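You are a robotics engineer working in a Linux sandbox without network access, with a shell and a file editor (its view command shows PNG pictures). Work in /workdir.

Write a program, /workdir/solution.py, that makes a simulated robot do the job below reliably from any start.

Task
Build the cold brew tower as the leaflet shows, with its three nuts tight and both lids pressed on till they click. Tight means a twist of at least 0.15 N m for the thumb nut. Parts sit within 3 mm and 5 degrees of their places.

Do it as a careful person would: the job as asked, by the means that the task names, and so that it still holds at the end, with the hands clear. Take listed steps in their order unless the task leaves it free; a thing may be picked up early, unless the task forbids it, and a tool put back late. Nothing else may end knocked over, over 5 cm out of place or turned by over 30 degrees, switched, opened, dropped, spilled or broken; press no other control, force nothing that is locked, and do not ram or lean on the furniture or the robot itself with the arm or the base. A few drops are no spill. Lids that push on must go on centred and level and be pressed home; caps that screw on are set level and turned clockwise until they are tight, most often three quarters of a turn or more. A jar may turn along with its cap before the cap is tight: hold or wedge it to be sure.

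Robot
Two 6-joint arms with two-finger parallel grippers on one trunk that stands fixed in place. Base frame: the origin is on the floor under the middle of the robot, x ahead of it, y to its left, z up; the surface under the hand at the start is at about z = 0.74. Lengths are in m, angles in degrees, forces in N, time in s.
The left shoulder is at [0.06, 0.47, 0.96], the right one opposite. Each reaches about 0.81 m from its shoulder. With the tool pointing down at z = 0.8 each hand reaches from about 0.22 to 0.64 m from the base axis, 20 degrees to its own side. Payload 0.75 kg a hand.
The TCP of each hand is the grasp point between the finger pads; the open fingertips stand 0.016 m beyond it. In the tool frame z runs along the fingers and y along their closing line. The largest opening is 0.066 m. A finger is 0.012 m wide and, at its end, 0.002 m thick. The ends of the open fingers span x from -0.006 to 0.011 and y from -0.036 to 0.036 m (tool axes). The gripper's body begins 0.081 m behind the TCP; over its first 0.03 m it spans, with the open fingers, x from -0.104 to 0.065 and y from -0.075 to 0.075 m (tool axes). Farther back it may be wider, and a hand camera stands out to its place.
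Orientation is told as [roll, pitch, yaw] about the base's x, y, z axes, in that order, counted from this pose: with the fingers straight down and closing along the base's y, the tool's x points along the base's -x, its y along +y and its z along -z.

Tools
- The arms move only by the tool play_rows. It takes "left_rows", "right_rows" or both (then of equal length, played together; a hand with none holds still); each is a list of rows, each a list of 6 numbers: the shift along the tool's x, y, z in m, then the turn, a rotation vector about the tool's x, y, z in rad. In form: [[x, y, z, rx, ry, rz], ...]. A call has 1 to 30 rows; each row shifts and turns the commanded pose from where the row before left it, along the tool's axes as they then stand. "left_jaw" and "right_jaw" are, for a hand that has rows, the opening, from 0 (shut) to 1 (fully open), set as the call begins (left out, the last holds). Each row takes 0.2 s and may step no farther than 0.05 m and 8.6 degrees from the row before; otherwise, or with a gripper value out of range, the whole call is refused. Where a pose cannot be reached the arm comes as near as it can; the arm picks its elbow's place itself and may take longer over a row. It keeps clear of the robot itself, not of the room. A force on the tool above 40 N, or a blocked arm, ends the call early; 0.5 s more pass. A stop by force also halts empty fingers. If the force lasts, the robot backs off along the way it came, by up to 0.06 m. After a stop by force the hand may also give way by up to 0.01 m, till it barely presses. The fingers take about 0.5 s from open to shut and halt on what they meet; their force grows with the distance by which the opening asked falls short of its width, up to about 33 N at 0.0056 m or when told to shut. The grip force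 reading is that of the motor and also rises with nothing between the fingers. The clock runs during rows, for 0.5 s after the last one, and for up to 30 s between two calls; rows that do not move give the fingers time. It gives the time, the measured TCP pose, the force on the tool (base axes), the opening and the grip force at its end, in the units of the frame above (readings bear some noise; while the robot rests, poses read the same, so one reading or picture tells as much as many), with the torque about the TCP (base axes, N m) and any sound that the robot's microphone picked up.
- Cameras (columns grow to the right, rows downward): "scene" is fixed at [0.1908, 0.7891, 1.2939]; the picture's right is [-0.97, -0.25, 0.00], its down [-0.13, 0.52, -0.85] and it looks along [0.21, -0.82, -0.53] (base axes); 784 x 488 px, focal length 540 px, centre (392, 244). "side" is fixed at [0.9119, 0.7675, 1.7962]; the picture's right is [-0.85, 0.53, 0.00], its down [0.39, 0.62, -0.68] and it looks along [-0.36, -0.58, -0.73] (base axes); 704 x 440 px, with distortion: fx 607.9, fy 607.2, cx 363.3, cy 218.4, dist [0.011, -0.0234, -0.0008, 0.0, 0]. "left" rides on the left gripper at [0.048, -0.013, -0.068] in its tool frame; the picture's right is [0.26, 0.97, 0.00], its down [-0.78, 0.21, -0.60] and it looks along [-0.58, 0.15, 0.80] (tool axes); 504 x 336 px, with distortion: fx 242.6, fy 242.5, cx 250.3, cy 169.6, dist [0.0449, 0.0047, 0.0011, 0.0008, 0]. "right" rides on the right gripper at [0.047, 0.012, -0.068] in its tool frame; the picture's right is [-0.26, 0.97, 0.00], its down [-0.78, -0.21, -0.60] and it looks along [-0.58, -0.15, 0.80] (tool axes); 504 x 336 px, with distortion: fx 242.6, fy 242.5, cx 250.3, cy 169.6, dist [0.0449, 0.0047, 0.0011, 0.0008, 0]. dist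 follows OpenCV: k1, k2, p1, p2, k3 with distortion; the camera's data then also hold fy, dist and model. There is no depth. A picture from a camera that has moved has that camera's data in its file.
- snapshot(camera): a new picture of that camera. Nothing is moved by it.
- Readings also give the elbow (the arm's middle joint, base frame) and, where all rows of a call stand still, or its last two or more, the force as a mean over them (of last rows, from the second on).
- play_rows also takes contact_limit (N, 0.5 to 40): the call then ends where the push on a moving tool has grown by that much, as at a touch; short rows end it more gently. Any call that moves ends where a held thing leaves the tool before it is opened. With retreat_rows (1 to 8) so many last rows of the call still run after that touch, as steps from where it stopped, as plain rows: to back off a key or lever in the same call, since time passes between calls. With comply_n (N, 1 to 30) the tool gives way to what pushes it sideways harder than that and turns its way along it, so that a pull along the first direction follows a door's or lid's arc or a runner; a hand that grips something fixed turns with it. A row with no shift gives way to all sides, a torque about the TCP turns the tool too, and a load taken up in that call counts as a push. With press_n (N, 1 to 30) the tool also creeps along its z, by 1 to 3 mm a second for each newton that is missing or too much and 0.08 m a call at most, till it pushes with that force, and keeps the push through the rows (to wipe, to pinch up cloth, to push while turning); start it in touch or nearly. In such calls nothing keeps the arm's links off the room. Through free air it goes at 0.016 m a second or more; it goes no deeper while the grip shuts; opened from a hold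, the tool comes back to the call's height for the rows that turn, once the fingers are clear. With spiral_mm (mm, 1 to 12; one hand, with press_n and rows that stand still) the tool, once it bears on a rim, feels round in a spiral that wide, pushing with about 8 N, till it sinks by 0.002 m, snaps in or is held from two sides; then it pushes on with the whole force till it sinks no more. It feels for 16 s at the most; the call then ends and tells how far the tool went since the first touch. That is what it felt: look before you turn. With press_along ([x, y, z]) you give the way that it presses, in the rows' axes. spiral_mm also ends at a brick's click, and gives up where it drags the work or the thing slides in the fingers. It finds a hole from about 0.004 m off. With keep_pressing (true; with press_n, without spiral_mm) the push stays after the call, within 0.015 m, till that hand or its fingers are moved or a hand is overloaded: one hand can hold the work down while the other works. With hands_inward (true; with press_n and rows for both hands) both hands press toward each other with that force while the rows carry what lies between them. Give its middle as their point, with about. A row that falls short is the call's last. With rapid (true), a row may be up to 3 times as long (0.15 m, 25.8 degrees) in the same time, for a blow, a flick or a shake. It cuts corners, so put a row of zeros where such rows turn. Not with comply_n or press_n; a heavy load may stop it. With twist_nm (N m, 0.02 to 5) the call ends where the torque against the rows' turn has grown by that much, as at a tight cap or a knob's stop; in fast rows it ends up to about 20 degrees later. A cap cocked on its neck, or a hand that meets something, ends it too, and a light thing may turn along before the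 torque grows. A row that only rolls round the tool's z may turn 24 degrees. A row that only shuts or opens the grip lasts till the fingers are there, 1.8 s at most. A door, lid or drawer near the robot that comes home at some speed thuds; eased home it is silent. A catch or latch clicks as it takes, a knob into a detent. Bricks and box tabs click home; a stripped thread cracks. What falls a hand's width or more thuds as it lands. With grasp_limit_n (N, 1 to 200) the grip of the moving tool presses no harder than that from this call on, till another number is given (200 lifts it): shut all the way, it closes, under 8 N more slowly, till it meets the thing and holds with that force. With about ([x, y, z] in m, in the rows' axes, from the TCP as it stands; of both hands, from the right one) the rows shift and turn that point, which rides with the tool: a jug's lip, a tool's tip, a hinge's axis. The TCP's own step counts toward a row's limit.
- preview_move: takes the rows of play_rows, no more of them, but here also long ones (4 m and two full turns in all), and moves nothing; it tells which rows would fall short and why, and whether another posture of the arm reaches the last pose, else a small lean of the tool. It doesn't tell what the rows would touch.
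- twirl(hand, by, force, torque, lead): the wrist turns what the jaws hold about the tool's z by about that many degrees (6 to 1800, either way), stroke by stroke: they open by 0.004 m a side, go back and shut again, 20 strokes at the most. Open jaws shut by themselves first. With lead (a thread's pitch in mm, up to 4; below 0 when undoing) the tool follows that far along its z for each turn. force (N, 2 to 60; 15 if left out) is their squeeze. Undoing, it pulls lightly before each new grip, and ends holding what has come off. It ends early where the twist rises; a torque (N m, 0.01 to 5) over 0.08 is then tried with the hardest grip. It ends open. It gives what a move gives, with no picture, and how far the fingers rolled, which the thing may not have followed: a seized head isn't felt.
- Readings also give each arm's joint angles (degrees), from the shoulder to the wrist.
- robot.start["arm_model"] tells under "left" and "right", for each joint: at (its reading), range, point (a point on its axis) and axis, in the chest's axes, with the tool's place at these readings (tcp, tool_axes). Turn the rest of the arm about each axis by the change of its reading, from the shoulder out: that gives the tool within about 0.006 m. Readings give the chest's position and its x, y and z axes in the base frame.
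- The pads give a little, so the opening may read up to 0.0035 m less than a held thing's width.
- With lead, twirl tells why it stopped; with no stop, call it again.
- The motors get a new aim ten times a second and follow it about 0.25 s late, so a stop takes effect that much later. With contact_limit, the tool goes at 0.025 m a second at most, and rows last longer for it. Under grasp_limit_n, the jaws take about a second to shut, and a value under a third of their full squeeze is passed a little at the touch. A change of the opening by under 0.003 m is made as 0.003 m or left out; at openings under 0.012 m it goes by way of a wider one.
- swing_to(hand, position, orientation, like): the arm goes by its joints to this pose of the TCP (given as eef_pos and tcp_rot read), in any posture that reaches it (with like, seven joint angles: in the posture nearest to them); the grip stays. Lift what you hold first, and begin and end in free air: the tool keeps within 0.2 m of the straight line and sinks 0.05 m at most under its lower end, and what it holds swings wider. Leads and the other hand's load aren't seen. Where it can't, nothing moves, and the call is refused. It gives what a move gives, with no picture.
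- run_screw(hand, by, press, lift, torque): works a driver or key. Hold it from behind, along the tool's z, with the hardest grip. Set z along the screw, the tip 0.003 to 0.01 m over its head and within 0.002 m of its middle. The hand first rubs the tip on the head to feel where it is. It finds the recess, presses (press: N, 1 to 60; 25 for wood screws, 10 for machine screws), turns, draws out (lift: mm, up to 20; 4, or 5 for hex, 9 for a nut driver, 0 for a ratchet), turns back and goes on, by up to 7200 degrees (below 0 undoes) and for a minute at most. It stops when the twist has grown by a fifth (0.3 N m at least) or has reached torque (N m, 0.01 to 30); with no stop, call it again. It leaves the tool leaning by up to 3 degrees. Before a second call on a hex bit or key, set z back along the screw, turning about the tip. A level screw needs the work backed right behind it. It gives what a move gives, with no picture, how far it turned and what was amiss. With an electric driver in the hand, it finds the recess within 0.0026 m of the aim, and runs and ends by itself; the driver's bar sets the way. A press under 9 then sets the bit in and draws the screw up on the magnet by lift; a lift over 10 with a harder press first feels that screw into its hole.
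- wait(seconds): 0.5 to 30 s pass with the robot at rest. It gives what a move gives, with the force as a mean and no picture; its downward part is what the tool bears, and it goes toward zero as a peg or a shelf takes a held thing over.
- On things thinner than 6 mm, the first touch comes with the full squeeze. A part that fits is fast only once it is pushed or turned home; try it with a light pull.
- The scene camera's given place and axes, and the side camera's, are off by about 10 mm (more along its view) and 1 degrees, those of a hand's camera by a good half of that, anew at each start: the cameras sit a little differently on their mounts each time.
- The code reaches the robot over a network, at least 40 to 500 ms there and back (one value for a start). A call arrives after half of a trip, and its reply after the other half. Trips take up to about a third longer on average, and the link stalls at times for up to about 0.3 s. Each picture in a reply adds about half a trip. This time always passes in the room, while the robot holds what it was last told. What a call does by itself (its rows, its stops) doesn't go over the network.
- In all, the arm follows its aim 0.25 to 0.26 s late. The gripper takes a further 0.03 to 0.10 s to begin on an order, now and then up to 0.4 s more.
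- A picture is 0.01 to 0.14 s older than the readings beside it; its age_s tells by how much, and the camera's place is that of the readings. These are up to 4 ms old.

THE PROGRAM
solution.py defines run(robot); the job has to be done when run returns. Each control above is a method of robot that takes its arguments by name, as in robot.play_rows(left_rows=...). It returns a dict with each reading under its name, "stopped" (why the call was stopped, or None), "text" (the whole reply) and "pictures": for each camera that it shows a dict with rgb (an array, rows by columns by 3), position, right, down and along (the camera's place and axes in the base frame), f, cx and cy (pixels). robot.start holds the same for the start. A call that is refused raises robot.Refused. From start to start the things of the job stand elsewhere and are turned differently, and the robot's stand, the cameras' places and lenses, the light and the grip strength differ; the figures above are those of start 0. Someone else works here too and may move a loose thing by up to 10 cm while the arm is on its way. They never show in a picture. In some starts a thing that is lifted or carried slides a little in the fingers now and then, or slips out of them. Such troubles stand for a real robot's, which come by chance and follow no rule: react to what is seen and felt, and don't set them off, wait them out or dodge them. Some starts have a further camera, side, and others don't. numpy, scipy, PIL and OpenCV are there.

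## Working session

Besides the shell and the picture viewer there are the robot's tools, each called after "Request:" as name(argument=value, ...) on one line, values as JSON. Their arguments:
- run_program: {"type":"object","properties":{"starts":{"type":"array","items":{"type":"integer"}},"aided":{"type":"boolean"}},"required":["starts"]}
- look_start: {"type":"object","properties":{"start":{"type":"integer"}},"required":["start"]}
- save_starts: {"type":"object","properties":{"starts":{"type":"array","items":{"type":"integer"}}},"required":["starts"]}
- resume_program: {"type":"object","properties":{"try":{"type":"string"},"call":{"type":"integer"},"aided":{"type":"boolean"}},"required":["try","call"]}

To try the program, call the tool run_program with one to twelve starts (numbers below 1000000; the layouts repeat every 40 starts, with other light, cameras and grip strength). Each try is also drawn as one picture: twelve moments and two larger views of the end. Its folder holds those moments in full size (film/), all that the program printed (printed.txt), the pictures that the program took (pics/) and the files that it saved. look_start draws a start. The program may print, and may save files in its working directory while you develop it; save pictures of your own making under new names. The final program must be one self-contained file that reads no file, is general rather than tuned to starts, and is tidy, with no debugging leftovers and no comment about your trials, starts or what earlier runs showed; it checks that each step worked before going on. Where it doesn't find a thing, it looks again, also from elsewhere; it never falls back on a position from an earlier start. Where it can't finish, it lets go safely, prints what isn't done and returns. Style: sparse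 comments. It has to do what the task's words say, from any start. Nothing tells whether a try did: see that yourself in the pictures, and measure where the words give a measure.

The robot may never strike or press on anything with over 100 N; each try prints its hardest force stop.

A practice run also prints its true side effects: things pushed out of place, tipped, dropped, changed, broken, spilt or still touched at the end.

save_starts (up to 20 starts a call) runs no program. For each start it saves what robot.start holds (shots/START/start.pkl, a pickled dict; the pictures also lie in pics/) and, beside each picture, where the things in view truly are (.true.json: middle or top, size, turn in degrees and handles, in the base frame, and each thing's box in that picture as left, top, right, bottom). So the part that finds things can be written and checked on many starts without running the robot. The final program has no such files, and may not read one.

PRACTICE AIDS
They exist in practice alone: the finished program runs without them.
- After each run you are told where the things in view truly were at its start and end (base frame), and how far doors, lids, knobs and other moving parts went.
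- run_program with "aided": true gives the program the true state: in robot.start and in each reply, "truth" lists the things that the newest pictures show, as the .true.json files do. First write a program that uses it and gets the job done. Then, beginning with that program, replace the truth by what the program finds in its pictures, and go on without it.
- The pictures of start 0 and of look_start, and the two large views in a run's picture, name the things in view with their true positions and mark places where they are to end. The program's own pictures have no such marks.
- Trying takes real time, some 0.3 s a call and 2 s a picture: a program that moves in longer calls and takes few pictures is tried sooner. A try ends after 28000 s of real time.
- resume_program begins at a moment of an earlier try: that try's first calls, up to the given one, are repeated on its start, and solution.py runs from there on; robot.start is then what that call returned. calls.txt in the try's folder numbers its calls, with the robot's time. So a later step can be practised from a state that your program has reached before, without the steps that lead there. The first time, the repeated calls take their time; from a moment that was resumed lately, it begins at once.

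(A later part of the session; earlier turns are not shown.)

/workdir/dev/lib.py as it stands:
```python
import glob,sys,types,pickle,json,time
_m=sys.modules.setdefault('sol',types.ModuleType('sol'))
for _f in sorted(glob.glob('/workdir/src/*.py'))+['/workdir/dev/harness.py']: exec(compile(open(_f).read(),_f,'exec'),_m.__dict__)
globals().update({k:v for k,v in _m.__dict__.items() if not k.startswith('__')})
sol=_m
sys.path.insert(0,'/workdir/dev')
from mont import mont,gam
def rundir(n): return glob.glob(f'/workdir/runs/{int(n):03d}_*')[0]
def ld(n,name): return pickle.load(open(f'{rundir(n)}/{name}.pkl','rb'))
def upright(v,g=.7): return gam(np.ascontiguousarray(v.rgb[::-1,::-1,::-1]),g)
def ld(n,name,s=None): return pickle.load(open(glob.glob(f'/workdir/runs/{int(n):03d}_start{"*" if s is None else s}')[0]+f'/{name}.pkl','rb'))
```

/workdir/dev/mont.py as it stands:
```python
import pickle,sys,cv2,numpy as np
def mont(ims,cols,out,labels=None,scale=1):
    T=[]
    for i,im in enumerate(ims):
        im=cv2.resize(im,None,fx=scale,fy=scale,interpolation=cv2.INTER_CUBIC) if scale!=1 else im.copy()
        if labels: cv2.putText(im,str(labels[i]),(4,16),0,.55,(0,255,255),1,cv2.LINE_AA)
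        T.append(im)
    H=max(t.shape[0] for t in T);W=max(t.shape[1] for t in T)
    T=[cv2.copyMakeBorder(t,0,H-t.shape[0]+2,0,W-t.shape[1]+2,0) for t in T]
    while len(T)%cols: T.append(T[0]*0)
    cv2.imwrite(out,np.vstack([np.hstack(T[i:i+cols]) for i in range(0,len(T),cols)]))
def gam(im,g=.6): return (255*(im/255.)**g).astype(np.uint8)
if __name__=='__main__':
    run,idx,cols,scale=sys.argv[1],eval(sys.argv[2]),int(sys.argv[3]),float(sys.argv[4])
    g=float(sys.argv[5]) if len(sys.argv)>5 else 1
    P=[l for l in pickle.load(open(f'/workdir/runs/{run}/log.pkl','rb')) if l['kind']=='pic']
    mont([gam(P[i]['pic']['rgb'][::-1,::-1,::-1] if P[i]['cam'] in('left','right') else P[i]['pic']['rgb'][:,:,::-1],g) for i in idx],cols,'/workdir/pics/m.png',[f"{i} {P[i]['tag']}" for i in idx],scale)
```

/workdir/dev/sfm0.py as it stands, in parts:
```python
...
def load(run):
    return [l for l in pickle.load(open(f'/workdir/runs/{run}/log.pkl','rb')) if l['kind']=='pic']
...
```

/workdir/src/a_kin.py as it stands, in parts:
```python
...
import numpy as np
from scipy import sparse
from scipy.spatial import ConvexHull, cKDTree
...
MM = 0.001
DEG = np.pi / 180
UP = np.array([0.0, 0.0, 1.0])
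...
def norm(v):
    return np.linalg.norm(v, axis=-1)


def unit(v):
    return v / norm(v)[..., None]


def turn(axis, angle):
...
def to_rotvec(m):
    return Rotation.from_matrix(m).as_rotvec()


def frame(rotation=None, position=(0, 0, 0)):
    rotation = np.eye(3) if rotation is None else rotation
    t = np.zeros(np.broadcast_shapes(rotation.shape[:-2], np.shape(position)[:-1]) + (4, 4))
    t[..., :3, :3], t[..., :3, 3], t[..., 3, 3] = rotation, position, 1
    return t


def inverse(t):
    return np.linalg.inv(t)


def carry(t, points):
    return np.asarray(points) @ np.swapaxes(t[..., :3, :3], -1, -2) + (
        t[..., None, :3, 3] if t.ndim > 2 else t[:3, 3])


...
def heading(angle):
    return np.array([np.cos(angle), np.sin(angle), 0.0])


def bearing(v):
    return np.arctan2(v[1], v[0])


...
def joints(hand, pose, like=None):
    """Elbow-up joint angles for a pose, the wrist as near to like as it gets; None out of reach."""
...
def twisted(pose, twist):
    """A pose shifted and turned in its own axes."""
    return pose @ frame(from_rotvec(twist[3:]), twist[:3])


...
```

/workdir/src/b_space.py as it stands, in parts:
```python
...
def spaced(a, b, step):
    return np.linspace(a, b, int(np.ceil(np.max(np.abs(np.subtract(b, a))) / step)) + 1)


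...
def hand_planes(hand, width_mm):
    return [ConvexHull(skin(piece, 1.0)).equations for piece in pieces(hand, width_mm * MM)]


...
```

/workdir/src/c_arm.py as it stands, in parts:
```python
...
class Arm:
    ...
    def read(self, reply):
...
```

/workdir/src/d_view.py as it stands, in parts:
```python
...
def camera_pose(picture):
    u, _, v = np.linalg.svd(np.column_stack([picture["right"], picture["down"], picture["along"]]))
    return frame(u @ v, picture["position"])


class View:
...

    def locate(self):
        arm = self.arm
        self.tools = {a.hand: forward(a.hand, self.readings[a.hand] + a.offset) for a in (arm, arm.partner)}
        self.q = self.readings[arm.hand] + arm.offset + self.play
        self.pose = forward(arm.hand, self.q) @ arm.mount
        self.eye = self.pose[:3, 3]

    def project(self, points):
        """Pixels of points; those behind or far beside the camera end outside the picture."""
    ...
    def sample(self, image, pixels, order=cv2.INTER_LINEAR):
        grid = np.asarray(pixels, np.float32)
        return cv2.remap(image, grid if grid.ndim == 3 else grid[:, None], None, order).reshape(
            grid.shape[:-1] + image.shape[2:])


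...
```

View /workdir/pics/m.png

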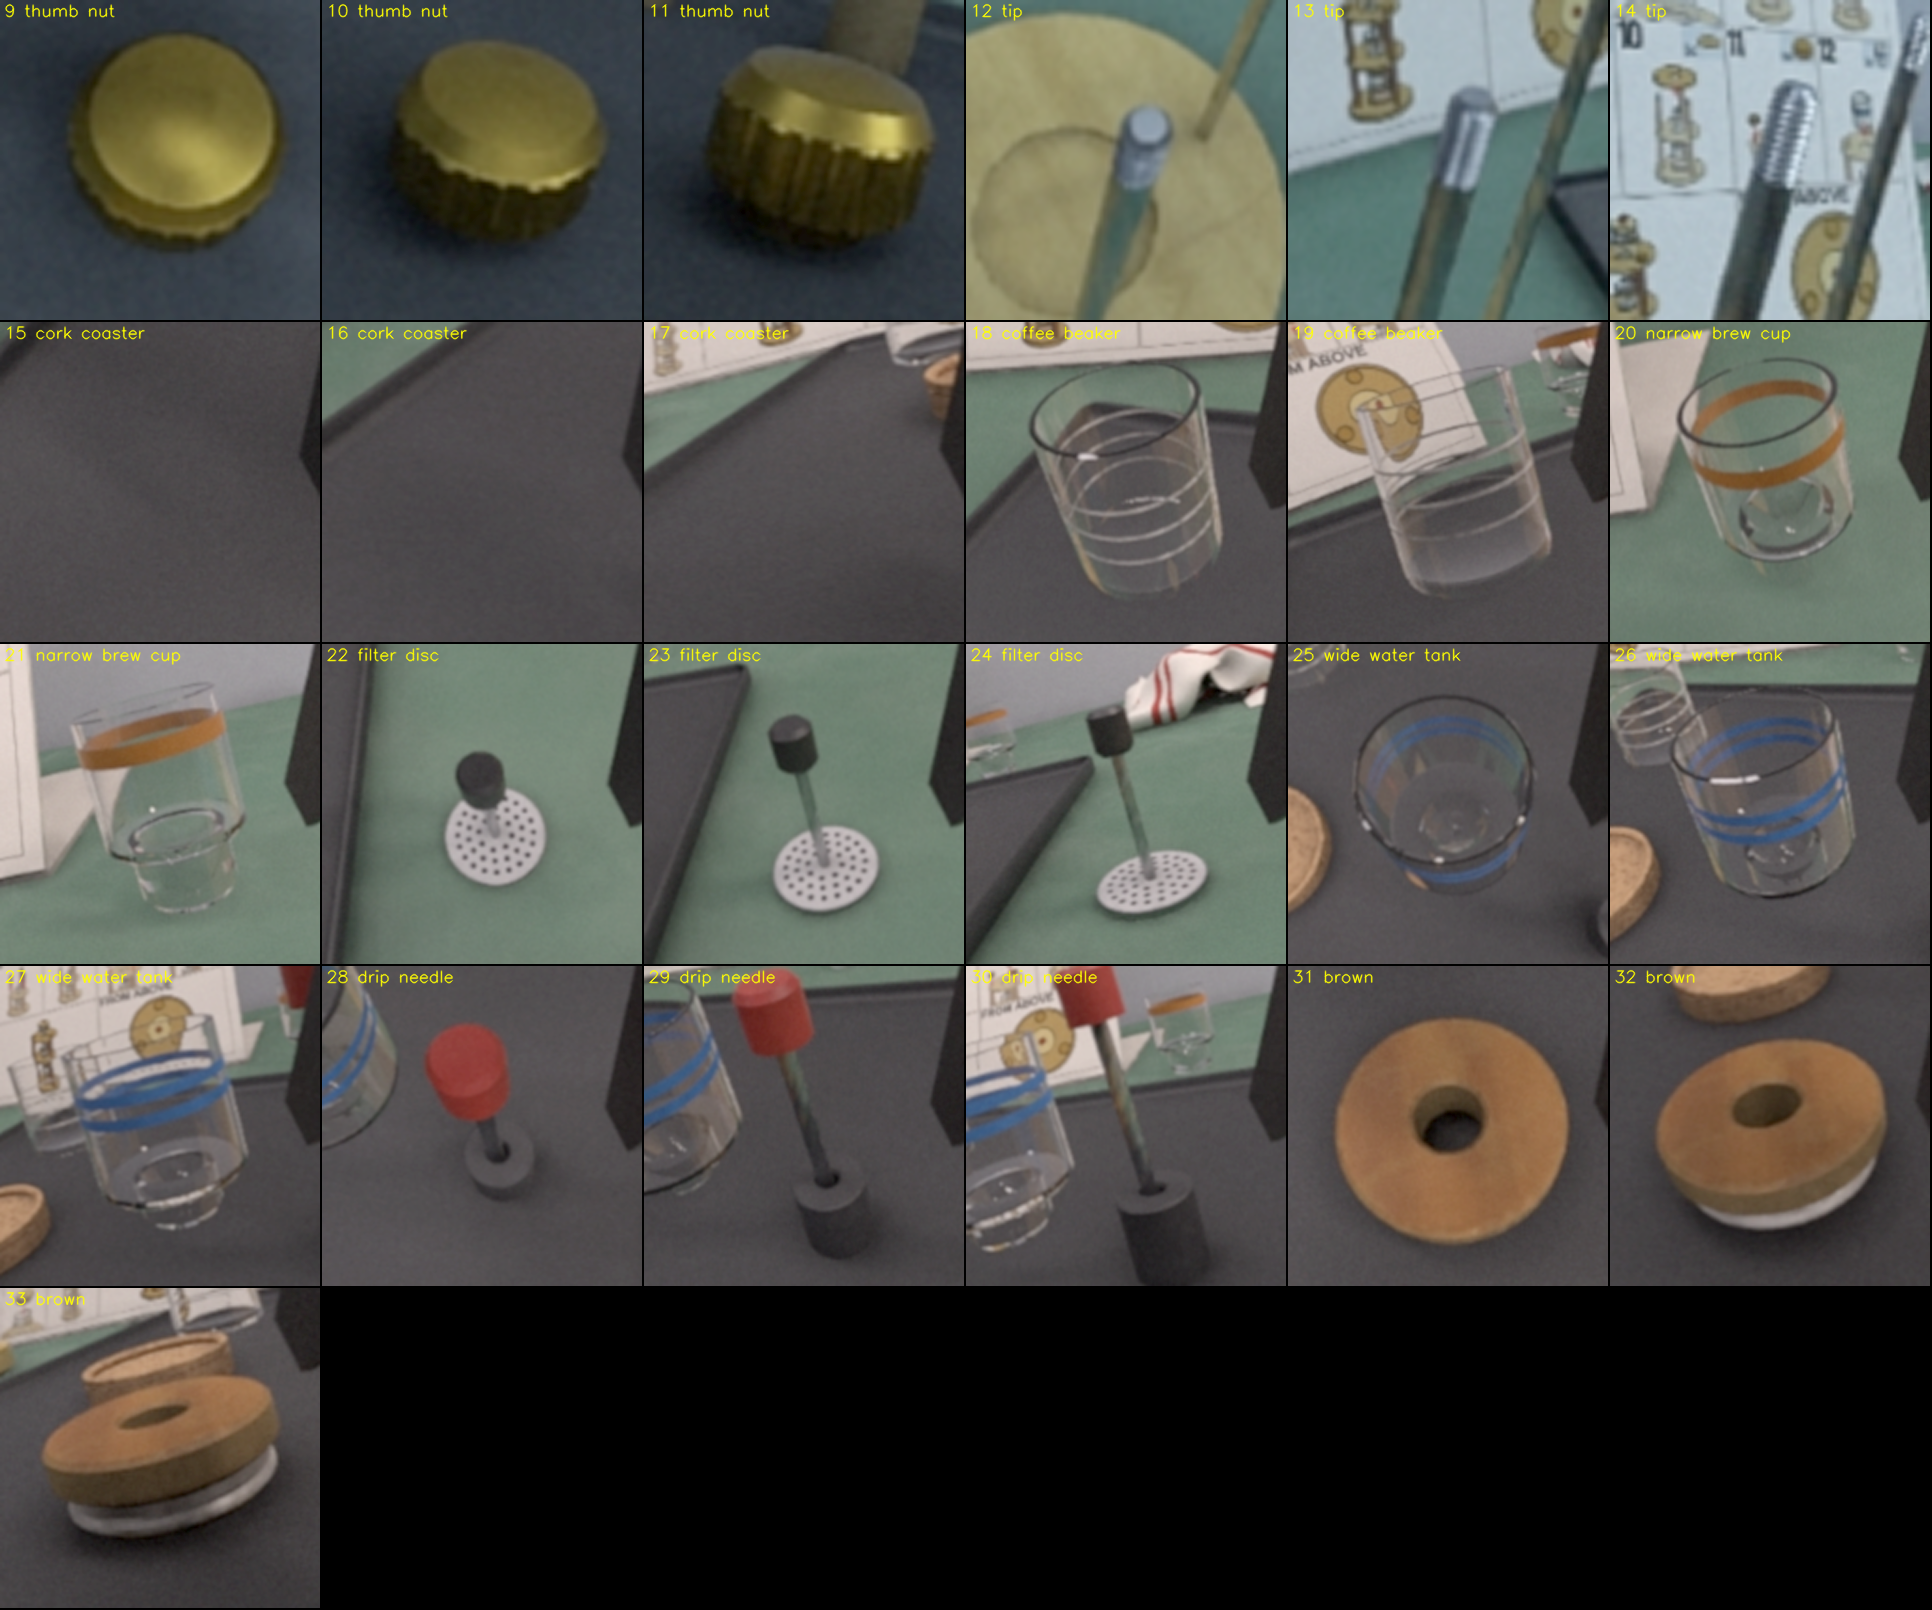

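```bash
cd /workdir/dev; cat > v4.py <<'E'
from lib import *
from scipy.ndimage import gaussian_filter
from scipy.optimize import minimize
arms,leaflet,cal,out=ld(13,'close')
def energy(v,c,R,Z,n=72):
    a=np.arange(n)*2*np.pi/n;u=np.c_[np.cos(a),np.sin(a),0*a];t=np.c_[-np.sin(a),np.cos(a),0*a]
    P=c+R[...,None,None]*u+Z[...,None,None]*UP;px=v.project(P);T=unit(v.project(P+1e-4*t)-px)
    im=v.rgb.astype(np.float32);sh=px.shape[:-1];px=px.reshape(-1,n,2)
    gx=v.sample(cv2.Sobel(im,-1,1,0)/8,px).reshape(*sh,3);gy=v.sample(cv2.Sobel(im,-1,0,1)/8,px).reshape(*sh,3)
    g=norm(gx*T[...,1:]-gy*T[...,:1]);h=norm(gx*T[...,:1]+gy*T[...,1:]);g=np.maximum(g-1.5*h,0)
    return (g/(g+10)).mean(-1)
ims=[]
for name,V,c,rmax,H in (('thumb nut',None,None,16,22),('coffee beaker',None,None,30,64),('narrow brew cup',None,None,30,68),('wide water tank',None,None,33,76),('filter disc',None,None,22,66),('brown',None,None,30,24),('cork',[25,26,27,32,33],(.479,-.14,.745),33,18),('bamboo sleeve',None,None,12,99),('round shelf',None,None,72,14),('tower base',None,None,79,24)):
    O=[o for o in out if o[0]==name] if V is None else [out[i] for i in V];c=np.array([*O[0][1:4]] if c is None else c);V=[o[5] for o in O]
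    R,Z=np.meshgrid(np.arange(1,rmax,.5)*MM,np.arange(H,-3,-.5)*MM)
    f=lambda d:sum(energy(v,c+np.r_[d,0]*MM,R,Z,24) for v in V)
    if name!='cork':
        best=max(((f(np.array(d))**4).sum(),d) for d in itertools.product(np.arange(-2,2.1,.5),repeat=2))[1]
    else: best=(0,0)
    R,Z=np.meshgrid(np.arange(1,rmax,.25)*MM,np.arange(H,-3,-.25)*MM)
    E=sum(energy(v,c+np.r_[best,0]*MM,R,Z) for v in V)/len(V)
    pk=np.argwhere((E==cv2.dilate(E,np.ones((7,7))))&(E>.4*E.max()));pk=sorted(pk,key=lambda p:-E[tuple(p)])[:12]
    print(name,c,best,' '.join(f'({R[tuple(p)]*1000:.1f},{Z[tuple(p)]*1000:.1f}):{E[tuple(p)]:.2f}' for p in pk))
    ims.append(cv2.applyColorMap(cv2.resize((E/E.max()*255).astype(np.uint8),None,fx=1.5,fy=1.5),cv2.COLORMAP_INFERNO))
H=max(i.shape[0] for i in ims);cv2.imwrite('/workdir/pics/m.png',np.hstack([cv2.copyMakeBorder(i,H-i.shape[0],0,0,4,0,value=(255,255,255)) for i in ims]))
E
time python3 v4.py
```

```text
thumb nut [0.54 0.47 0.74] (np.float64(2.0), np.float64(-1.0)) (10.2,18.2):0.56 (12.5,15.2):0.35
coffee beaker [ 0.59 -0.11  0.74] (np.float64(1.5), np.float64(-2.0)) (1.8,57.5):0.45 (2.8,58.8):0.44 (24.5,60.8):0.43 (1.0,38.0):0.43 (1.0,59.0):0.42 (25.5,31.2):0.42 (23.2,60.2):0.41 (24.2,20.0):0.41 (24.2,30.0):0.40 (1.8,47.2):0.40 (21.8,41.2):0.40 (4.5,46.2):0.39Traceback (most recent call last):
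  File "/workdir/dev/v4.py", line 21, in <module>
    E=sum(energy(v,c+np.r_[best,0]*MM,R,Z) for v in V)/len(V)
      ~~~^^^^^^^^^^^^^^^^^^^^^^^^^^^^^^^^^^^^^^^^^^^^^
  File "/workdir/dev/v4.py", line 21, in <genexpr>
    E=sum(energy(v,c+np.r_[best,0]*MM,R,Z) for v in V)/len(V)
          ~~~~~~^^^^^^^^^^^^^^^^^^^^^^^^^^
  File "/workdir/dev/v4.py", line 9, in energy
    gx=v.sample(cv2.Sobel(im,-1,1,0)/8,px).reshape(*sh,3);gy=v.sample(cv2.Sobel(im,-1,0,1)/8,px).reshape(*sh,3)
       ~~~~~~~~^^^^^^^^^^^^^^^^^^^^^^^^^^^
  File "/workdir/src/d_view.py", line 52, in sample
    return cv2.remap(image, grid if grid.ndim == 3 else grid[:, None], None, order).reshape(
           ~~~~~~~~~^^^^^^^^^^^^^^^^^^^^^^^^^^^^^^^^^^^^^^^^^^^^^^^^^^^^^^^^^^^^^^^
cv2.error: OpenCV(4.12.0) /io/opencv/modules/imgproc/src/imgwarp.cpp:1713: error: (-215:Assertion failed) dst.cols < SHRT_MAX && dst.rows < SHRT_MAX && src.cols < SHRT_MAX && src.rows < SHRT_MAX in function 'remap'


real	0m16.446s
user	0m14.814s
sys	0m2.212s
```

View /workdir/pics/m.png

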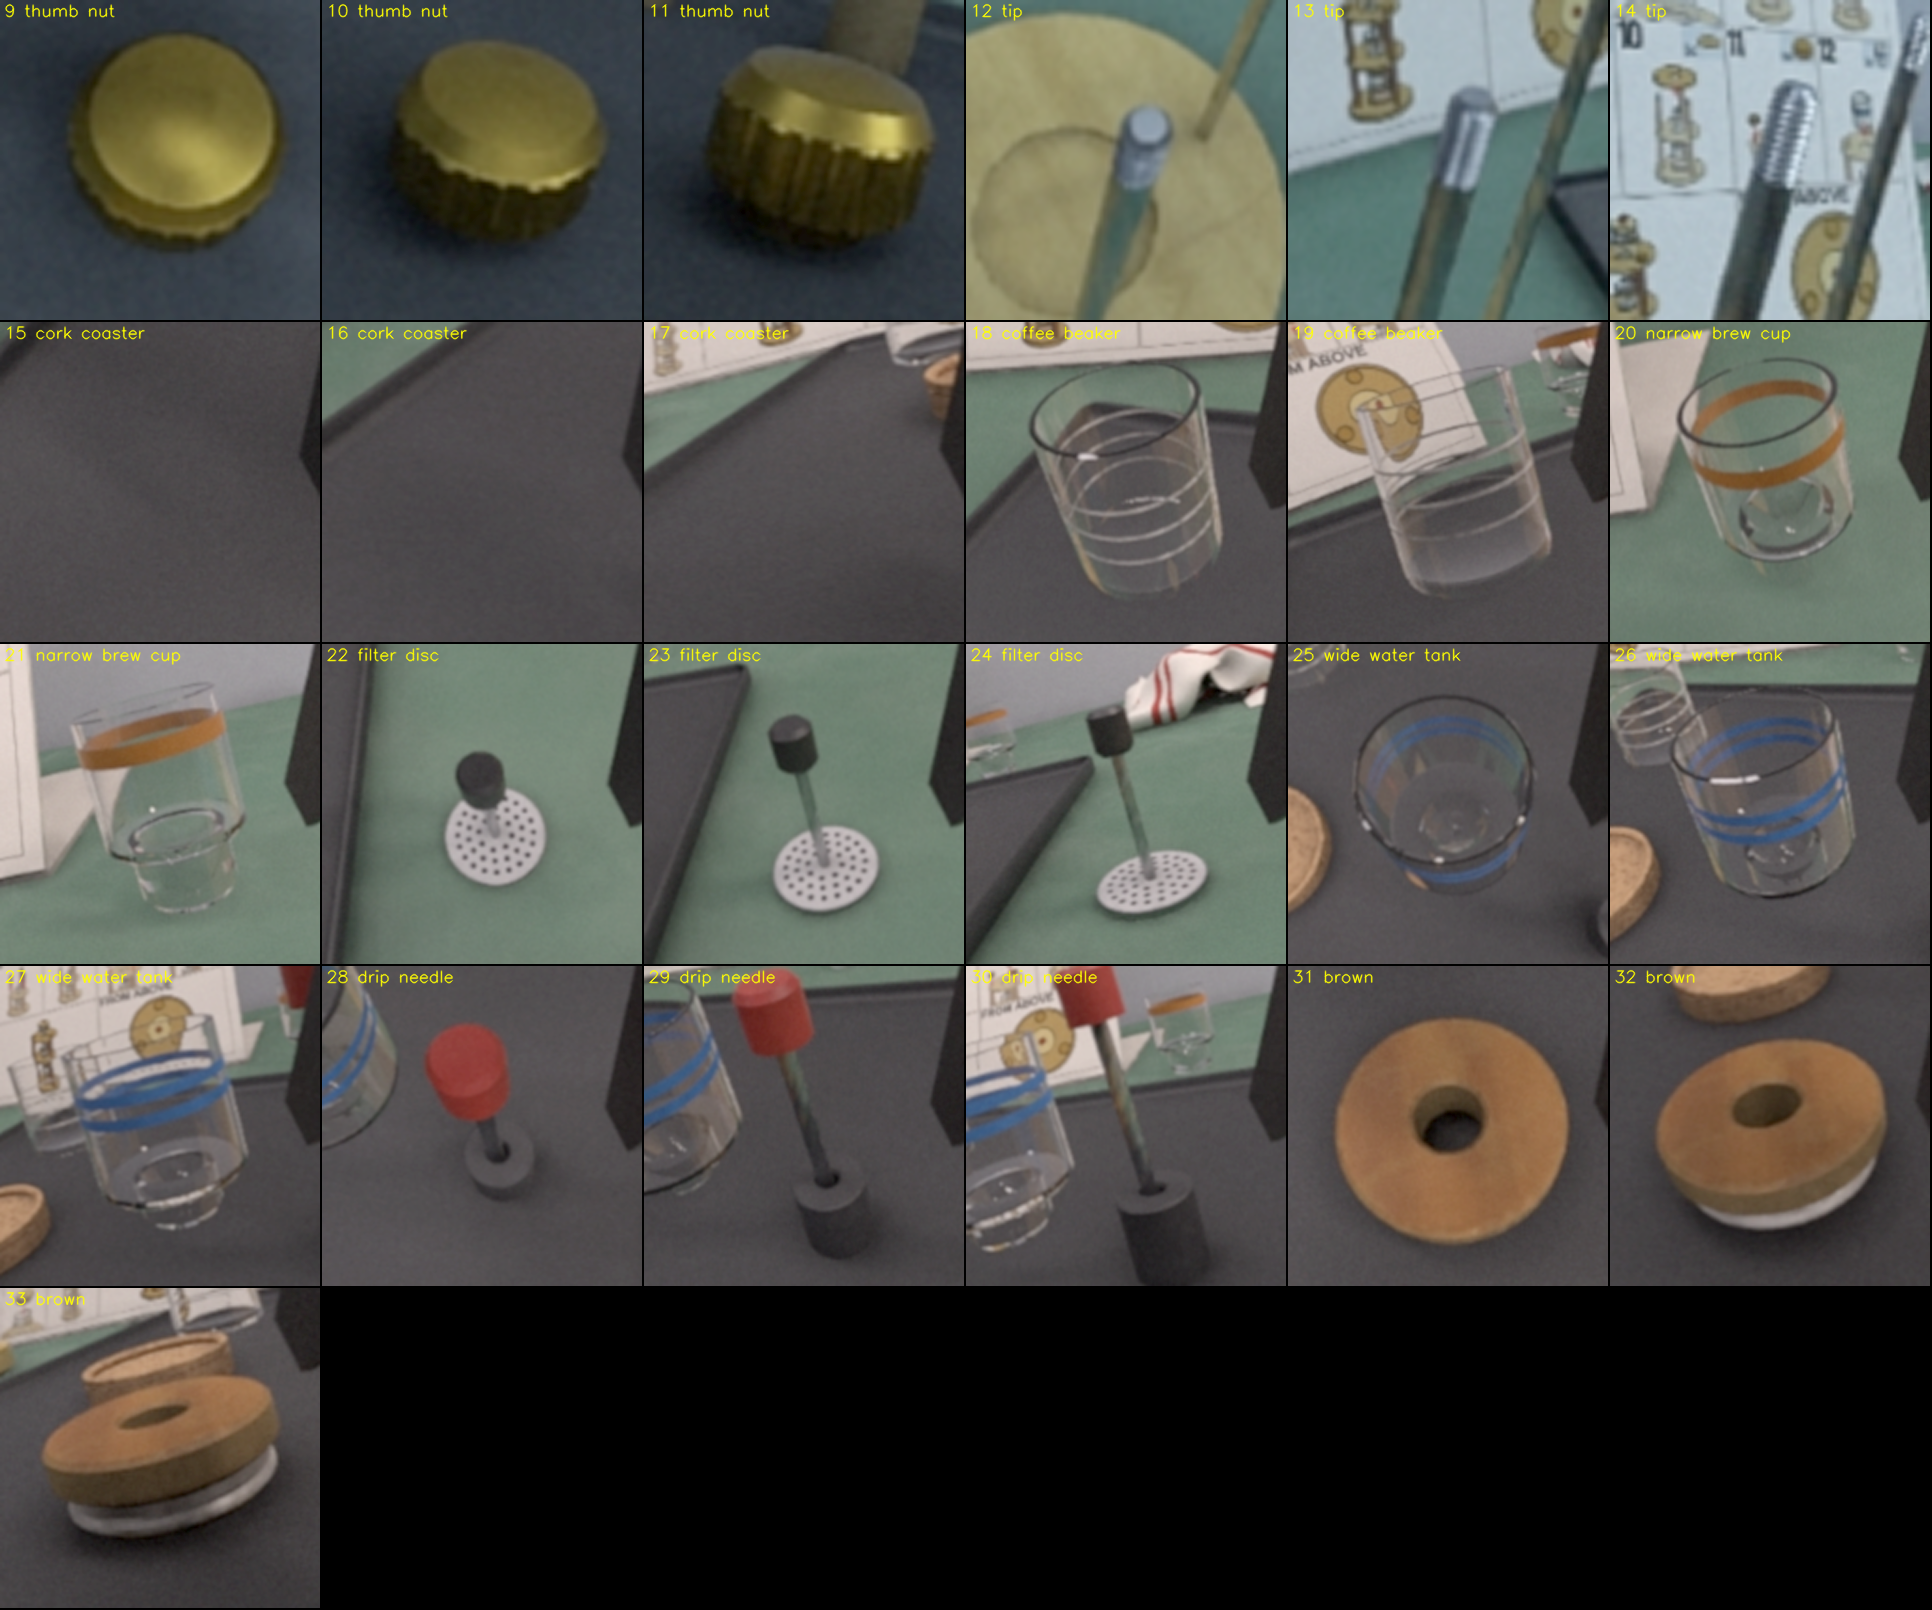

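```bash
cd /workdir; cat > src/e_parts.py <<'E'


# ---------------------------------------------------------------- parts

class Shape:
    """Upright rings (x, y, inner radius, outer radius, low, high), and the edges by which they are seen.

    rims are circles (x, y, radius, height), walls are cylinders (x, y, radius, low, high) seen by their outline."""

    def __init__(self, rings, rims, walls, opaque):
        self.rings, self.rims = np.reshape(rings, (-1, 6)), np.reshape(rims, (-1, 4))
        self.walls, self.opaque = np.reshape(walls, (-1, 5)), np.reshape(opaque, (-1, 6))
        self.radius, self.height = self.rings[:, 3].max(), self.rings[:, 5].max()
        self.glass = not len(self.opaque)

    def __add__(self, other):
        return Shape(*(np.vstack(pair) for pair in zip(self.lists(), other.lists())))

    def lists(self):
        return self.rings, self.rims, self.walls, self.opaque

    def at(self, place):
        x, y, z = place
        return Shape(*(rows + by for rows, by in zip(self.lists(), (
            [x, y, 0, 0, z, z], [x, y, 0, z], [x, y, 0, z, z], [x, y, 0, 0, z, z]))))

    @functools.cached_property
    def skin(self):
        return np.array([[x, y, z] + r * heading(a) for x, y, _, r, low, high in self.rings if r > 0
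                         for z in spaced(low, high, 0.012) for a in spaced(0, 2 * np.pi, min(1.6, 0.011 / r))[1:]])


def turned(rings, rims, glass=False):
    """A round shape, from rings (inner, outer, low, high) and rims (radius, height) in mm."""
    rings, rims = (np.pad(np.array(rows) * MM, ((0, 0), (2, 0))) for rows in (rings, rims))
    walls = rings[rings[:, 5] - rings[:, 4] > 5 * MM][:, [0, 1, 3, 4, 5]]
    return Shape(rings, rims, walls, [] if glass else rings)


POSTS = np.array([0.055 * heading(k * 120 * DEG) for k in range(3)])
ROD = turned([(0, 3, 18, 235)], [(2.6, 234.6)])
BASE = turned([(0, 75, 0, 14), (30.5, 75, 14, 18)], [(75, 0), (75, 18), (30.5, 18), (30.5, 14)])
SHELF = turned([(16, 68, 0, 8)], [(68, 0), (68, 8), (16, 0), (16, 8)])
for post in POSTS:
    BASE += ROD.at(post)
    SHELF += Shape([], [(*post[:2], 0.004, 0.008)], [], []) if False else Shape(
        [(0, 0, 0, 0, 0, 0)], [(*post[:2], 0.004, 0.008)], [], [])
SHAPES = {
    "base": BASE,
    "shelf": SHELF,
    "sleeve": turned([(3.5, 9, 0, 95)], [(9, 0), (9, 95), (5, 95)]),
    "nut": turned([(0, 7, 0, 3), (0, 12.5, 3, 15), (0, 10.2, 15, 18)], [(12.5, 3), (12.5, 15), (10.2, 18)]),
    "coaster": turned([(0, 29, 0, 10), (26, 29, 10, 13)], [(29, 0), (29, 13), (26, 13)]),
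    "beaker": turned([(0, 25, 0, 3), (23, 25, 3, 60)], [(24, 60), (25, 40), (25, 30), (25, 20), (25, 1)], True),
    "brown lid": turned([(8, 23, 0, 9), (8, 26, 9, 17)], [(23, 1), (26, 9), (26, 17), (8, 17)]),
    "cup": turned([(0, 15, 0, 18), (21, 23, 18, 64)], [(22, 64), (23, 56), (23, 50), (23, 18), (15, 1)], True),
    "filter": turned([(0, 18.5, 0, 2), (0, 2, 2, 50), (0, 6, 50, 62)], [(18.5, 2), (6, 50), (6, 62)]),
    "tank": turned([(0, 15, 0, 14), (27, 29, 14, 72)], [(28, 72), (29, 60), (29, 56), (29, 52), (29, 46), (29, 14)], True),
    "pale lid": turned([(3.5, 27, 0, 9), (3.5, 30, 9, 17)], [(27, 1), (30, 9), (30, 17), (3.5, 17)]),
    "needle": turned([(0, 2.5, 0, 75), (0, 8, 75, 89)], [(8, 75), (8, 89)]),
    "holder": turned([(3.5, 10, 0, 25)], [(10, 0), (10, 25), (3.5, 25)])}


class Thing:
    """A part; its seat is its pose in the room, or in the tool that holds it."""

    def __init__(self, name, seat, shape=None):
        self.name, self.seat, self.shape = name, seat, shape or SHAPES[name]
        self.holder = None

    @property
    def pose(self):
        return self.holder.pose @ self.seat if self.holder else self.seat

    @property
    def place(self):
        return self.pose[:3, 3]

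    def seen_in(self, view):
        return view.tools[self.holder.hand] @ self.seat if self.holder else self.seat

    def rings(self):
        """Upright rings that cover it, even where it leans."""
        x, y, inner, outer, low, high = self.shape.rings.T
        ends = [carry(self.pose, np.column_stack([x, y, z])) for z in (low, high)]
        lean = norm(self.pose[:2, 2])
        sway, rise = lean * (high - low) / 2, lean * outer
        return np.column_stack([(ends[0] + ends[1])[:, :2] / 2, np.where(inner > 0, inner - sway, -1), outer + sway,
                                np.minimum(*ends)[:, 2] - rise, np.maximum(*ends)[:, 2] + rise])[outer > 0]
E
cat > src/f_fit.py <<'E'


# ---------------------------------------------------------------- fitting shapes to pictures

def behind_rings(eye, points, rings, slack):
    """Which points the rings, grown by slack, hide from an eye; all in the rings' frame."""
    ray = (points - eye)[:, None]
    start = eye[:2] - rings[:, :2]
    inner, outer, low, high = (rings[:, 2:] + np.array([-1, 1, -1, 1]) * slack).T
    rise = np.where(np.abs(ray[..., 2]) < 1e-9, 1e-9, ray[..., 2])
    first, last = np.clip(np.sort([(low - eye[2]) / rise, (high - eye[2]) / rise], 0), 0, 1)
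    flat = ray[..., :2]
    nearest = np.clip(-(flat * start).sum(-1) / ((flat * flat).sum(-1) + 1e-12), first, last)
    at_first, at_last, at_nearest = (norm(start + t[..., None] * flat) for t in (first, last, nearest))
    return ((last > first) & (at_nearest < outer) & ((np.maximum(at_first, at_last) > inner) | (rings[:, 2] == 0))).any(1)


def behind_hands(view, points):
    hidden = np.zeros(len(points), bool)
    for hand, tool in view.tools.items():
        back = inverse(tool)
        eye, ends = carry(back, view.eye), carry(back, points)
        for planes in hand_planes(hand, round(view.widths[hand] / MM))[:2 if hand == view.arm.hand else None]:
            outside = planes[:, :3] @ eye + planes[:, 3] - 1.2 * MM
            closing = (ends - eye) @ planes[:, :3].T
            t = -outside / np.where(np.abs(closing) < 1e-12, 1e-12, closing)
            hidden |= np.where(closing < 0, t, 0).max(1) < np.minimum(np.where(closing >= 0, t, 1).min(1), 1)
    return hidden


def in_sight(view, points, things, own=None):
    pixels = view.project(points)
    seen = ((pixels > 4) & (pixels < np.array(view.rgb.shape[1::-1]) - 5)).all(1) & ~behind_hands(view, points)
    for thing in things:
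        if not thing.shape.glass and seen.any():
            back = inverse(thing.seen_in(view))
            seen[seen] = ~behind_rings(carry(back, view.eye), carry(back, points[seen]), thing.shape.opaque,
                                       -0.25 * MM if thing is own else 0.3 * MM)
    return seen


def outline(thing, view, things):
    """Points of a thing's edges that a view shows, and the edges' directions, in the thing's frame."""
    pose, points, along = thing.seen_in(view), [], []
    eye = carry(inverse(pose), view.eye)
    for x, y, radius, z in thing.shape.rims:
        step = 4 * norm(eye - [x, y, z]) / view.focal[0]
        angles = np.linspace(0, 2 * np.pi, int(np.clip(2 * np.pi * radius / step, 12, 120)), endpoint=False)
        out = np.column_stack([np.cos(angles), np.sin(angles), 0 * angles])
        points.append([x, y, z] + radius * out)
        along.append(np.cross(UP, out))
    for x, y, radius, low, high in thing.shape.walls:
        away = eye[:2] - [x, y]
        if norm(away) > 1.2 * radius:
            step = 4 * norm(eye - [x, y, (low + high) / 2]) ** 2 / norm(away) / view.focal[0]
            levels = spaced(low + 1.5 * MM, high - 1.5 * MM, step)[:, None] * UP
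            for side in (-1, 1):
                points.append([x, y, 0] + radius * heading(bearing(away) + side * np.arccos(radius / norm(away))) + levels)
                along.append(0 * levels + UP)
    points, along = np.vstack(points), np.vstack(along)
    seen = in_sight(view, carry(pose, points), {thing, *things}, thing)
    return points[seen], along[seen]


def edge_profiles(thing, views, things, reach):
    """For each edge point: the contrast across the edge, every half pixel, and its pixels' shift per twist of the thing."""
    profiles, slopes = [np.zeros((0, 4 * reach + 1))], [np.zeros((0, 6))]
    for view in views:
        points, along = outline(thing, view, things)
        if not len(points):
            continue
        pose = thing.seen_in(view)
        nudges = [along] + [0 * points + axis for axis in np.eye(3)]
        pixels = view.project(carry(pose, points))
        tangent, *shifts = (view.project(carry(pose, points + 1e-5 * nudge)) - pixels for nudge in nudges)
        tangent = unit(tangent)
        normal = tangent[:, ::-1] * [1, -1]
        slope = np.column_stack([(shift * normal).sum(1) for shift in shifts]) / 1e-5
        slopes.append(np.hstack([slope, np.cross(points, slope)]))
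        line = pixels[:, None] + normal[:, None] * np.arange(-reach - 6, reach + 6.1, 0.5)[:, None]
        colours = sum(view.sample(view.tones, line + k * tangent[:, None], cv2.INTER_CUBIC) for k in (-1.3, 0, 1.3)) / 3
        change = (ndimage.gaussian_filter1d(colours, 1.1, axis=1, order=1) ** 2).sum(2)
        contrast = 2 * np.sqrt(ndimage.gaussian_filter1d(change, 2.2 if thing.shape.glass else 0.6, axis=1))
        contrast = contrast / (contrast + 12)
        profiles.append((contrast - 0.7 * ndimage.gaussian_filter1d(contrast, 7, axis=1))[:, 12:-12])
    return np.vstack(profiles), np.vstack(slopes)


def read_off(profiles, shifts):
    index = np.clip(np.rint(2 * shifts).astype(int) + profiles.shape[1] // 2, 0, profiles.shape[1] - 1)
    return profiles[np.arange(len(profiles)), index]


def best_twist(profiles, slopes, spread, off):
    """Searches the twists that spread allows, ever more narrowly, for the one that puts most edges on contrast."""
    rng = np.random.default_rng(0)
    slopes = slopes @ spread
    guesses = np.vstack([np.zeros(6), rng.normal(size=(1500, 6))])
    stride = np.linalg.cholesky(np.linalg.inv(slopes.T @ slopes / len(slopes) + np.eye(6)))
    for blur in (1.6, 1.0, 0.6, 0.4):
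        soft = ndimage.gaussian_filter1d(profiles, 2 * blur, axis=1)
        soft[:, [0, -1]] = soft.mean()
        scores = read_off(soft, guesses @ slopes.T).mean(1) - 0.0015 * norm(guesses + off) ** 2
        best = guesses[np.argsort(-scores)[:30]]
        guesses = np.vstack([best, (best + rng.normal(size=(25, 30, 6)) @ stride.T * blur * 0.6).reshape(-1, 6)])
    return spread @ best[0]


def nearest_peaks(profiles):
    """Offset in pixels and height of the contrast's peak that best explains each edge point."""
    offsets = (np.arange(profiles.shape[1]) - profiles.shape[1] // 2) / 2
    before, here, after = profiles[:, :-2], profiles[:, 1:-1], profiles[:, 2:]
    heights = np.where((here > before) & (here >= after), np.maximum(here, 0), 0)
    pick = np.arange(len(here)), (heights * np.exp(-0.5 * (offsets[1:-1] / 1.3) ** 2)).argmax(1)
    bend = np.minimum(before[pick] + after[pick] - 2 * here[pick], -1e-6)
    return offsets[1:-1][pick[1]] + np.clip((before[pick] - after[pick]) / (4 * bend), -0.3, 0.3), heights[pick]


def fit(thing, views, things, spread):
    """Moves a thing, about as far as spread allows, onto its edges; gives the share of them found, and how many.

    spread holds standard deviations of its twist, or is a matrix whose columns are such twists."""
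    spread = np.diag(spread) if np.ndim(spread) == 1 else spread
    start, back = thing.seat, np.linalg.pinv(spread)

    def moved():
        change = inverse(start) @ thing.seat
        return back @ np.r_[change[:3, 3], to_rotvec(change[:3, :3])]

    for scale in (1.0, 0.35):
        slopes = edge_profiles(thing, views, things, 1)[1]
        if len(slopes) < 10:
            return 0.0, 0
        reach = int(np.clip(3 * scale * np.percentile(norm(slopes @ spread), 90), 3, 45))
        profiles, slopes = edge_profiles(thing, views, things, reach)
        thing.seat = twisted(thing.seat, best_twist(profiles, slopes, scale * spread, scale * moved()))
    for slack in (0.9, 0.6, 0.5):
        profiles, slopes = edge_profiles(thing, views, things, 3)
        if len(slopes) < 10:
            return 0.0, 0
        offsets, heights = nearest_peaks(profiles)
        slopes, off, step = slopes @ spread, moved(), np.zeros(6)
        for _ in range(5):
            weights = np.minimum(heights / 0.2, 1) ** 2 / (1 + ((offsets - slopes @ step) / slack) ** 2) ** 2
            step = np.linalg.solve(slopes.T * weights @ slopes + np.eye(6), slopes.T @ (weights * offsets) - off)
        thing.seat = twisted(thing.seat, spread @ step)
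    found = (heights > 0.09) & (np.abs(offsets - slopes @ step) < 0.9)
    return found.mean(), found.sum()
E
python3 - <<'E'
p='/workdir/src/a_kin.py';s=open(p).read();s=s.replace('from scipy import sparse','from scipy import ndimage, sparse');open(p,'w').write(s)
p='/workdir/src/d_view.py';s=open(p).read();s=s.replace('''    def locate(self):''','''    @functools.cached_property
    def tones(self):
        """The picture with its dark parts lifted, so that their edges count as much."""
        return (255 * (self.rgb / 255) ** 0.7).astype(np.float32)

    def locate(self):''');open(p,'w').write(s)
E
cat >> dev/lib.py <<'E'
def overlay(v,things,around=None,size=320,zoom=None,others=None,g=1):
    c=around if around is not None else things[0];T=c.seen_in(v);px=v.project(carry(T,c.shape.skin));px=np.clip(px,0,[503,335]);lo,hi=px.min(0),px.max(0)
    S=max(hi-lo)*1.15+10 if zoom is None else zoom;k=size/S;o=(lo+hi)/2-S/2
    im=cv2.warpAffine(np.clip(v.tones,0,255).astype(np.uint8)[...,::-1],np.array([[k,0,-o[0]*k],[0,k,-o[1]*k]]),(size,size),flags=cv2.INTER_CUBIC)
    for t,col in zip(things,itertools.cycle([(0,255,0),(255,0,255),(0,255,255)])):
        P,_=outline(t,v,others or things)
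        for p in (v.project(carry(t.seen_in(v),P))-o)*k: cv2.circle(im,(int(p[0]*8),int(p[1]*8)),6,col,-1,cv2.LINE_AA,3)
    return np.ascontiguousarray(im[::-1,::-1])
E
cat > dev/v5.py <<'E'
from lib import *
arms,leaflet,cal,out=ld(13,'close');sv=ld(8,'survey',8)[3]
N={'thumb nut':'nut','coffee beaker':'beaker','narrow brew cup':'cup','wide water tank':'tank','filter disc':'filter','brown':'brown lid','bamboo sleeve':'sleeve','round shelf':'shelf','tower base':'base','drip needle':'needle'}
J=[]
for n,m in N.items():
    O=[o for o in out if o[0]==n];J.append((m,np.array(O[0][1:4]),[o[5] for o in O]+([o[5] for o in out[12:15]] if m=='base' else [])))
J+=[('coaster',np.array([.479,-.14,.745]),[out[i][5] for i in(25,26,27,32,33)]),('holder',np.array([.486,-.29,.745]),J[-1][2]),('pale lid',np.array([.351,-.297,.745]),sv[9:12])]
ims=[];res={}
for m,c,V in J:
    if len(sys.argv)>1 and m not in sys.argv[1].split(','): continue
    t=Thing(m,frame(turn(2,{'base':40,'shelf':1}.get(m,0)*DEG),c));t0=time.time()
    r=fit(t,V,[],np.array([2*MM,2*MM,1*MM,0,0,0])+np.array([0,0,0,1,1,0])*(2*DEG if m=='needle' else 0)+np.eye(6)[5]*(2*DEG if m in('base','shelf') else 0))
    print(m,(t.place-c)*1000,np.degrees(to_rotvec(t.seat[:3,:3])),np.array(r),round(time.time()-t0,2))
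    txt=[]
    for rim in t.shape.rims[:6]:
        best=[]
        for dr,dz in itertools.product(np.arange(-1.5,1.6,.25),np.arange(-4,4.1,.25)):
            pass
        u=Thing(m,t.seat,Shape(t.shape.rings,[rim],[],t.shape.opaque));P=[];S=[]
        for v in V:
            p,s=edge_profiles(u,[v],[],16)
            if len(p): pts=outline(u,v,[])[0];rad=unit((pts-[*rim[:2],0])*[1,1,0]);P.append(p);S.append(np.c_[(s[:,:3]*rad).sum(1),s[:,2]])
        if not P: continue
        G=np.array(list(itertools.product(np.arange(-2,2.1,.1),np.arange(-3,3.1,.1))))*MM
        sc=read_off(np.vstack(P),G@np.vstack(S).T).mean(1);b=sc.argmax()
        txt.append(f'({rim[2]*1000:.1f},{rim[3]*1000:.1f})->({(rim[2]+G[b,0])*1000:.1f},{(rim[3]+G[b,1])*1000:.1f}) {sc[b]:.2f}')
    for w in t.shape.walls[:3]:
        G=np.arange(-2,2.1,.1)*MM;sc=[]
        for g in G:
            u=Thing(m,t.seat,Shape(t.shape.rings,[],[w+[0,0,g,0,0]],np.zeros((0,6)) if t.shape.glass else [[9,9,0,.1,0,.1]]));p=edge_profiles(u,V,[],1)[0];sc.append(p[:,2].mean() if len(p) else 0)
        txt.append(f'wall {w[2]*1000:.1f}->{(w[2]+G[np.argmax(sc)])*1000:.1f} {max(sc):.2f}')
    print('    ',' | '.join(txt))
    ims.append(overlay(V[min(2,len(V)-1)],[t],size=300))
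mont(ims,5,'/workdir/pics/m.png')
E
cd dev; python3 v5.py
```

```text
nut [ 2.05 -1.12  0.24] [0. 0. 0.] [  0.76 232.  ] 0.08
     (12.5,3.0)->(12.0,6.0) 0.23 | (12.5,15.0)->(12.3,14.5) 0.35 | (10.2,18.0)->(10.4,17.9) 0.42 | wall 12.5->12.5 0.29
beaker [-1.25 -3.    1.78] [0. 0. 0.] [  0.38 272.  ] 0.11
     (24.0,60.0)->(24.3,59.8) 0.27 | (25.0,40.0)->(25.2,40.8) 0.23 | (25.0,30.0)->(25.2,30.1) 0.25 | (25.0,20.0)->(24.0,18.9) 0.22 | (25.0,1.0)->(23.0,4.0) 0.17 | wall 25.0->25.2 0.32
cup [-1.85 -2.94  1.76] [0. 0. 0.] [  0.47 304.  ] 0.09
     (22.0,64.0)->(22.9,64.3) 0.25 | (23.0,56.0)->(22.8,55.9) 0.28 | (23.0,50.0)->(22.9,50.2) 0.26 | (23.0,18.0)->(21.6,20.9) 0.22 | (15.0,1.0)->(16.6,3.3) 0.13 | wall 15.0->15.7 0.21 | wall 23.0->23.1 0.24
tank [-1.78 -1.67 -0.9 ] [0. 0. 0.] [  0.43 535.  ] 0.18
     (28.0,72.0)->(28.3,74.2) 0.26 | (29.0,60.0)->(29.0,60.2) 0.21 | (29.0,56.0)->(28.5,59.0) 0.19 | (29.0,52.0)->(30.2,52.3) 0.17 | (29.0,46.0)->(28.5,47.3) 0.18 | (29.0,14.0)->(27.2,17.0) 0.14 | wall 15.0->16.1 0.19 | wall 29.0->29.5 0.27
filter [-2.55 -1.93  2.21] [0. 0. 0.] [  0.73 219.  ] 0.06
     (18.5,2.0)->(18.5,2.2) 0.46 | (6.0,50.0)->(6.4,47.6) 0.43 | (6.0,62.0)->(6.4,59.0) 0.32 | wall 2.0->2.1 0.31 | wall 6.0->6.3 0.49
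brown lid [-0.02 -0.58 -0.28] [0. 0. 0.] [  0.59 283.  ] 0.08
     (23.0,1.0)->(22.8,3.3) 0.41 | (26.0,9.0)->(25.7,10.6) 0.35 | (26.0,17.0)->(26.0,17.2) 0.40 | (8.0,17.0)->(7.8,17.3) 0.42 | wall 23.0->23.2 0.19 | wall 26.0->25.8 0.36
sleeve [ 2.83 -3.14  0.92] [0. 0. 0.] [  0.74 231.  ] 0.06
     (9.0,0.0)->(8.7,1.3) 0.29 | (9.0,95.0)->(8.8,95.0) 0.37 | (5.0,95.0)->(4.8,95.0) 0.31 | wall 9.0->9.0 0.38
shelf [ 2.27 -1.06  0.87] [0.   0.   1.58] [  0.76 479.  ] 0.11Traceback (most recent call last):
  File "/workdir/dev/v5.py", line 30, in <module>
    u=Thing(m,t.seat,Shape(t.shape.rings,[],[w+[0,0,g,0,0]],np.zeros((0,6)) if t.shape.glass else [[9,9,0,.1,0,.1]]));p=edge_profiles(u,V,[],1)[0];sc.append(p[:,2].mean() if len(p) else 0)
                                                                                                                        ~~~~~~~~~~~~~^^^^^^^^^^
  File "/workdir/src/f_fit.py", line 69, in edge_profiles
    points, along = outline(thing, view, things)
                    ~~~~~~~^^^^^^^^^^^^^^^^^^^^^
  File "/workdir/src/f_fit.py", line 60, in outline
    points, along = np.vstack(points), np.vstack(along)
                    ~~~~~~~~~^^^^^^^^
    return _nx.concatenate(arrs, 0, dtype=dtype, casting=casting)
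           ~~~~~~~~~~~~~~~^^^^^^^^^^^^^^^^^^^^^^^^^^^^^^^^^^^^^^^
ValueError: need at least one array to concatenate
```

```bash
cd /workdir/dev; cat > c4.py <<'E'
from c2 import *
for s in O:
    D=O[s][0];F=sorted(glob.glob(f'/workdir/runs/008_start{s}/pics/*.json'));F=[f for f in F if 'true' not in f and '000_' not in f]
    for d in D:
        pic=json.load(open(F[d['i']]));d['r']=joints(d['hand'],camera_pose(pic)@inverse(d['mount']),d['r'])
if __name__=='__main__':
  for use in (['base','len'],['base','flex'],['base','gain'],['base','back'],['len','flex'],['gain','flex'],['base','len','flex']):
    print(use,[fit(s,use) for s in O],flush=True)
  for s in O: print(s,fit(s,['base','len','flex'],True),fit.g*10)
E
python3 c4.py | tr -d '\n' | sed 's/   /  /g; s/right/\nright/g; s/left/\nleft/g; s/\]\[/]\n[/g'
```

```text
['base', 'len'] [(82, 392), (152, 467), (180, 489), (216, 535)]
['base', 'flex'] [(77, 406), (141, 475), (180, 508), (208, 547)]
['base', 'gain'] [(73, 439), (133, 505), (159, 525), (196, 573)]
['base', 'back'] [(71, 454), (149, 539), (162, 545), (183, 575)]
['len', 'flex'] [(82, 406), (158, 488), (188, 511), (235, 570)]
['gain', 'flex'] [(84, 452), (170, 543), (164, 530), (216, 594)]
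['base', 'len', 'flex'] [(74, 413), (135, 479), (161, 498), (200, 548)]
left  off [-1.52 -0.3  0.11  3.43 -0.8  -2.52]  mt [ 3.82  1.54 12.14]  mr [-0.09  0.52  0.23]  base [-0.15 -0.79 -0.24  0.06 -0.07 -0.04]  len [-0.34  0.41]  flex [ 0.   0.02 -0.02 -0.01 -0.05  0.  ]
right  off [-0.95 -0.3  0.09  2.11  0.97  0.49]  mt [-3.9  5.29 10.58]  mr [-0.31 -0.03  0.03]  base [ 0.15  0.79  0.24  0.05  0.07 -0.03]  len [-0.22  0.38]  flex [ 0.   0.01 -0.06 -0.16 -0.09  0.  ]8 (74, 413) [-0.6  0.71  3.1  0.44 -3.86  1.  -7.33]
left  off [ 0.25 -0.25 -0.32 -1.74 -0.28 -3.01]  mt [2.03 2.06 9.16]  mr [-0.29 -0.28 -0.38]  base [-0.01  0.66  0.14 -0.2  -0.02  0.01]  len [ 0.01 -0.1 ]  flex [0.  0.  0.1  0.18 0.1  0.  ]
right  off [-0.41 -0.03 -0.44  0.59  1.42  0.1 ]  mt [-2.19  2.68  2.59]  mr [-0.19  0.11  0.1 ]  base [ 0.01 -0.66 -0.14  0.14  0.02 -0.01]  len [-0.54 -1.38]  flex [ 0.   0.   0.02  0.2  -0.04  0.  ]14 (135, 479) [-1.37 -4.1  -2.58 -1.35  1.75 -3.36 -1.15]
left  off [-1.2  -0.43 -0.16  1.13 -2.37  0.59]  mt [-0.54  4.33 -4.23]  mr [0.34 0.25 0.22]  base [-0.09 -0.8  0.16  0.04  0.24 -0.03]  len [-1.44  1.28]  flex [ 0.   0.03  0.06  0.22 -0.08  0.  ]
right  off [-0.3  0.51  0.26 -1.58  1.69  0.28]  mt [-0.91 -5.49  5.77]  mr [-0.29  0.41  0.33]  base [ 0.09  0.8  -0.16 -0.11 -0.24 -0.01]  len [ 0.05 -0.36]  flex [ 0.  -0.01 -0.1  -0.07  0.03  0.  ]20 (161, 498) [-0.31  1.1  2.26  0.3  -3.6  2.66 -5.1 ]
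left  off [-0.24  0.37 -0.75 -1.74 -3.75  3.06]  mt [ 1.16 -5.68  5.31]  mr [-0.05 -0.03  0.12]  base [ 0.01  0.76  0.9  -0.23 -0.17 -0.01]  len [-1.46 -0.41]  flex [0.  0.02 0.22 0.18 0.27 0.  ]
right  off [ 0.43 -0.04  0.18 -3.34 -0.37  3.4 ]  mt [  5.74  -0.73 -11.72]  mr [-0.37 -0.66 -0.36]  base [-0.01 -0.76 -0.9  -0.18  0.17  0.01]  len [-0.63  0.  ]  flex [ 0.   0.01 -0.04 -0.03 -0.01  0.  ]23 (200, 548) [ 0.54 -1.56 -1.62 -0.4  0.74 -2.82  1.34]
```

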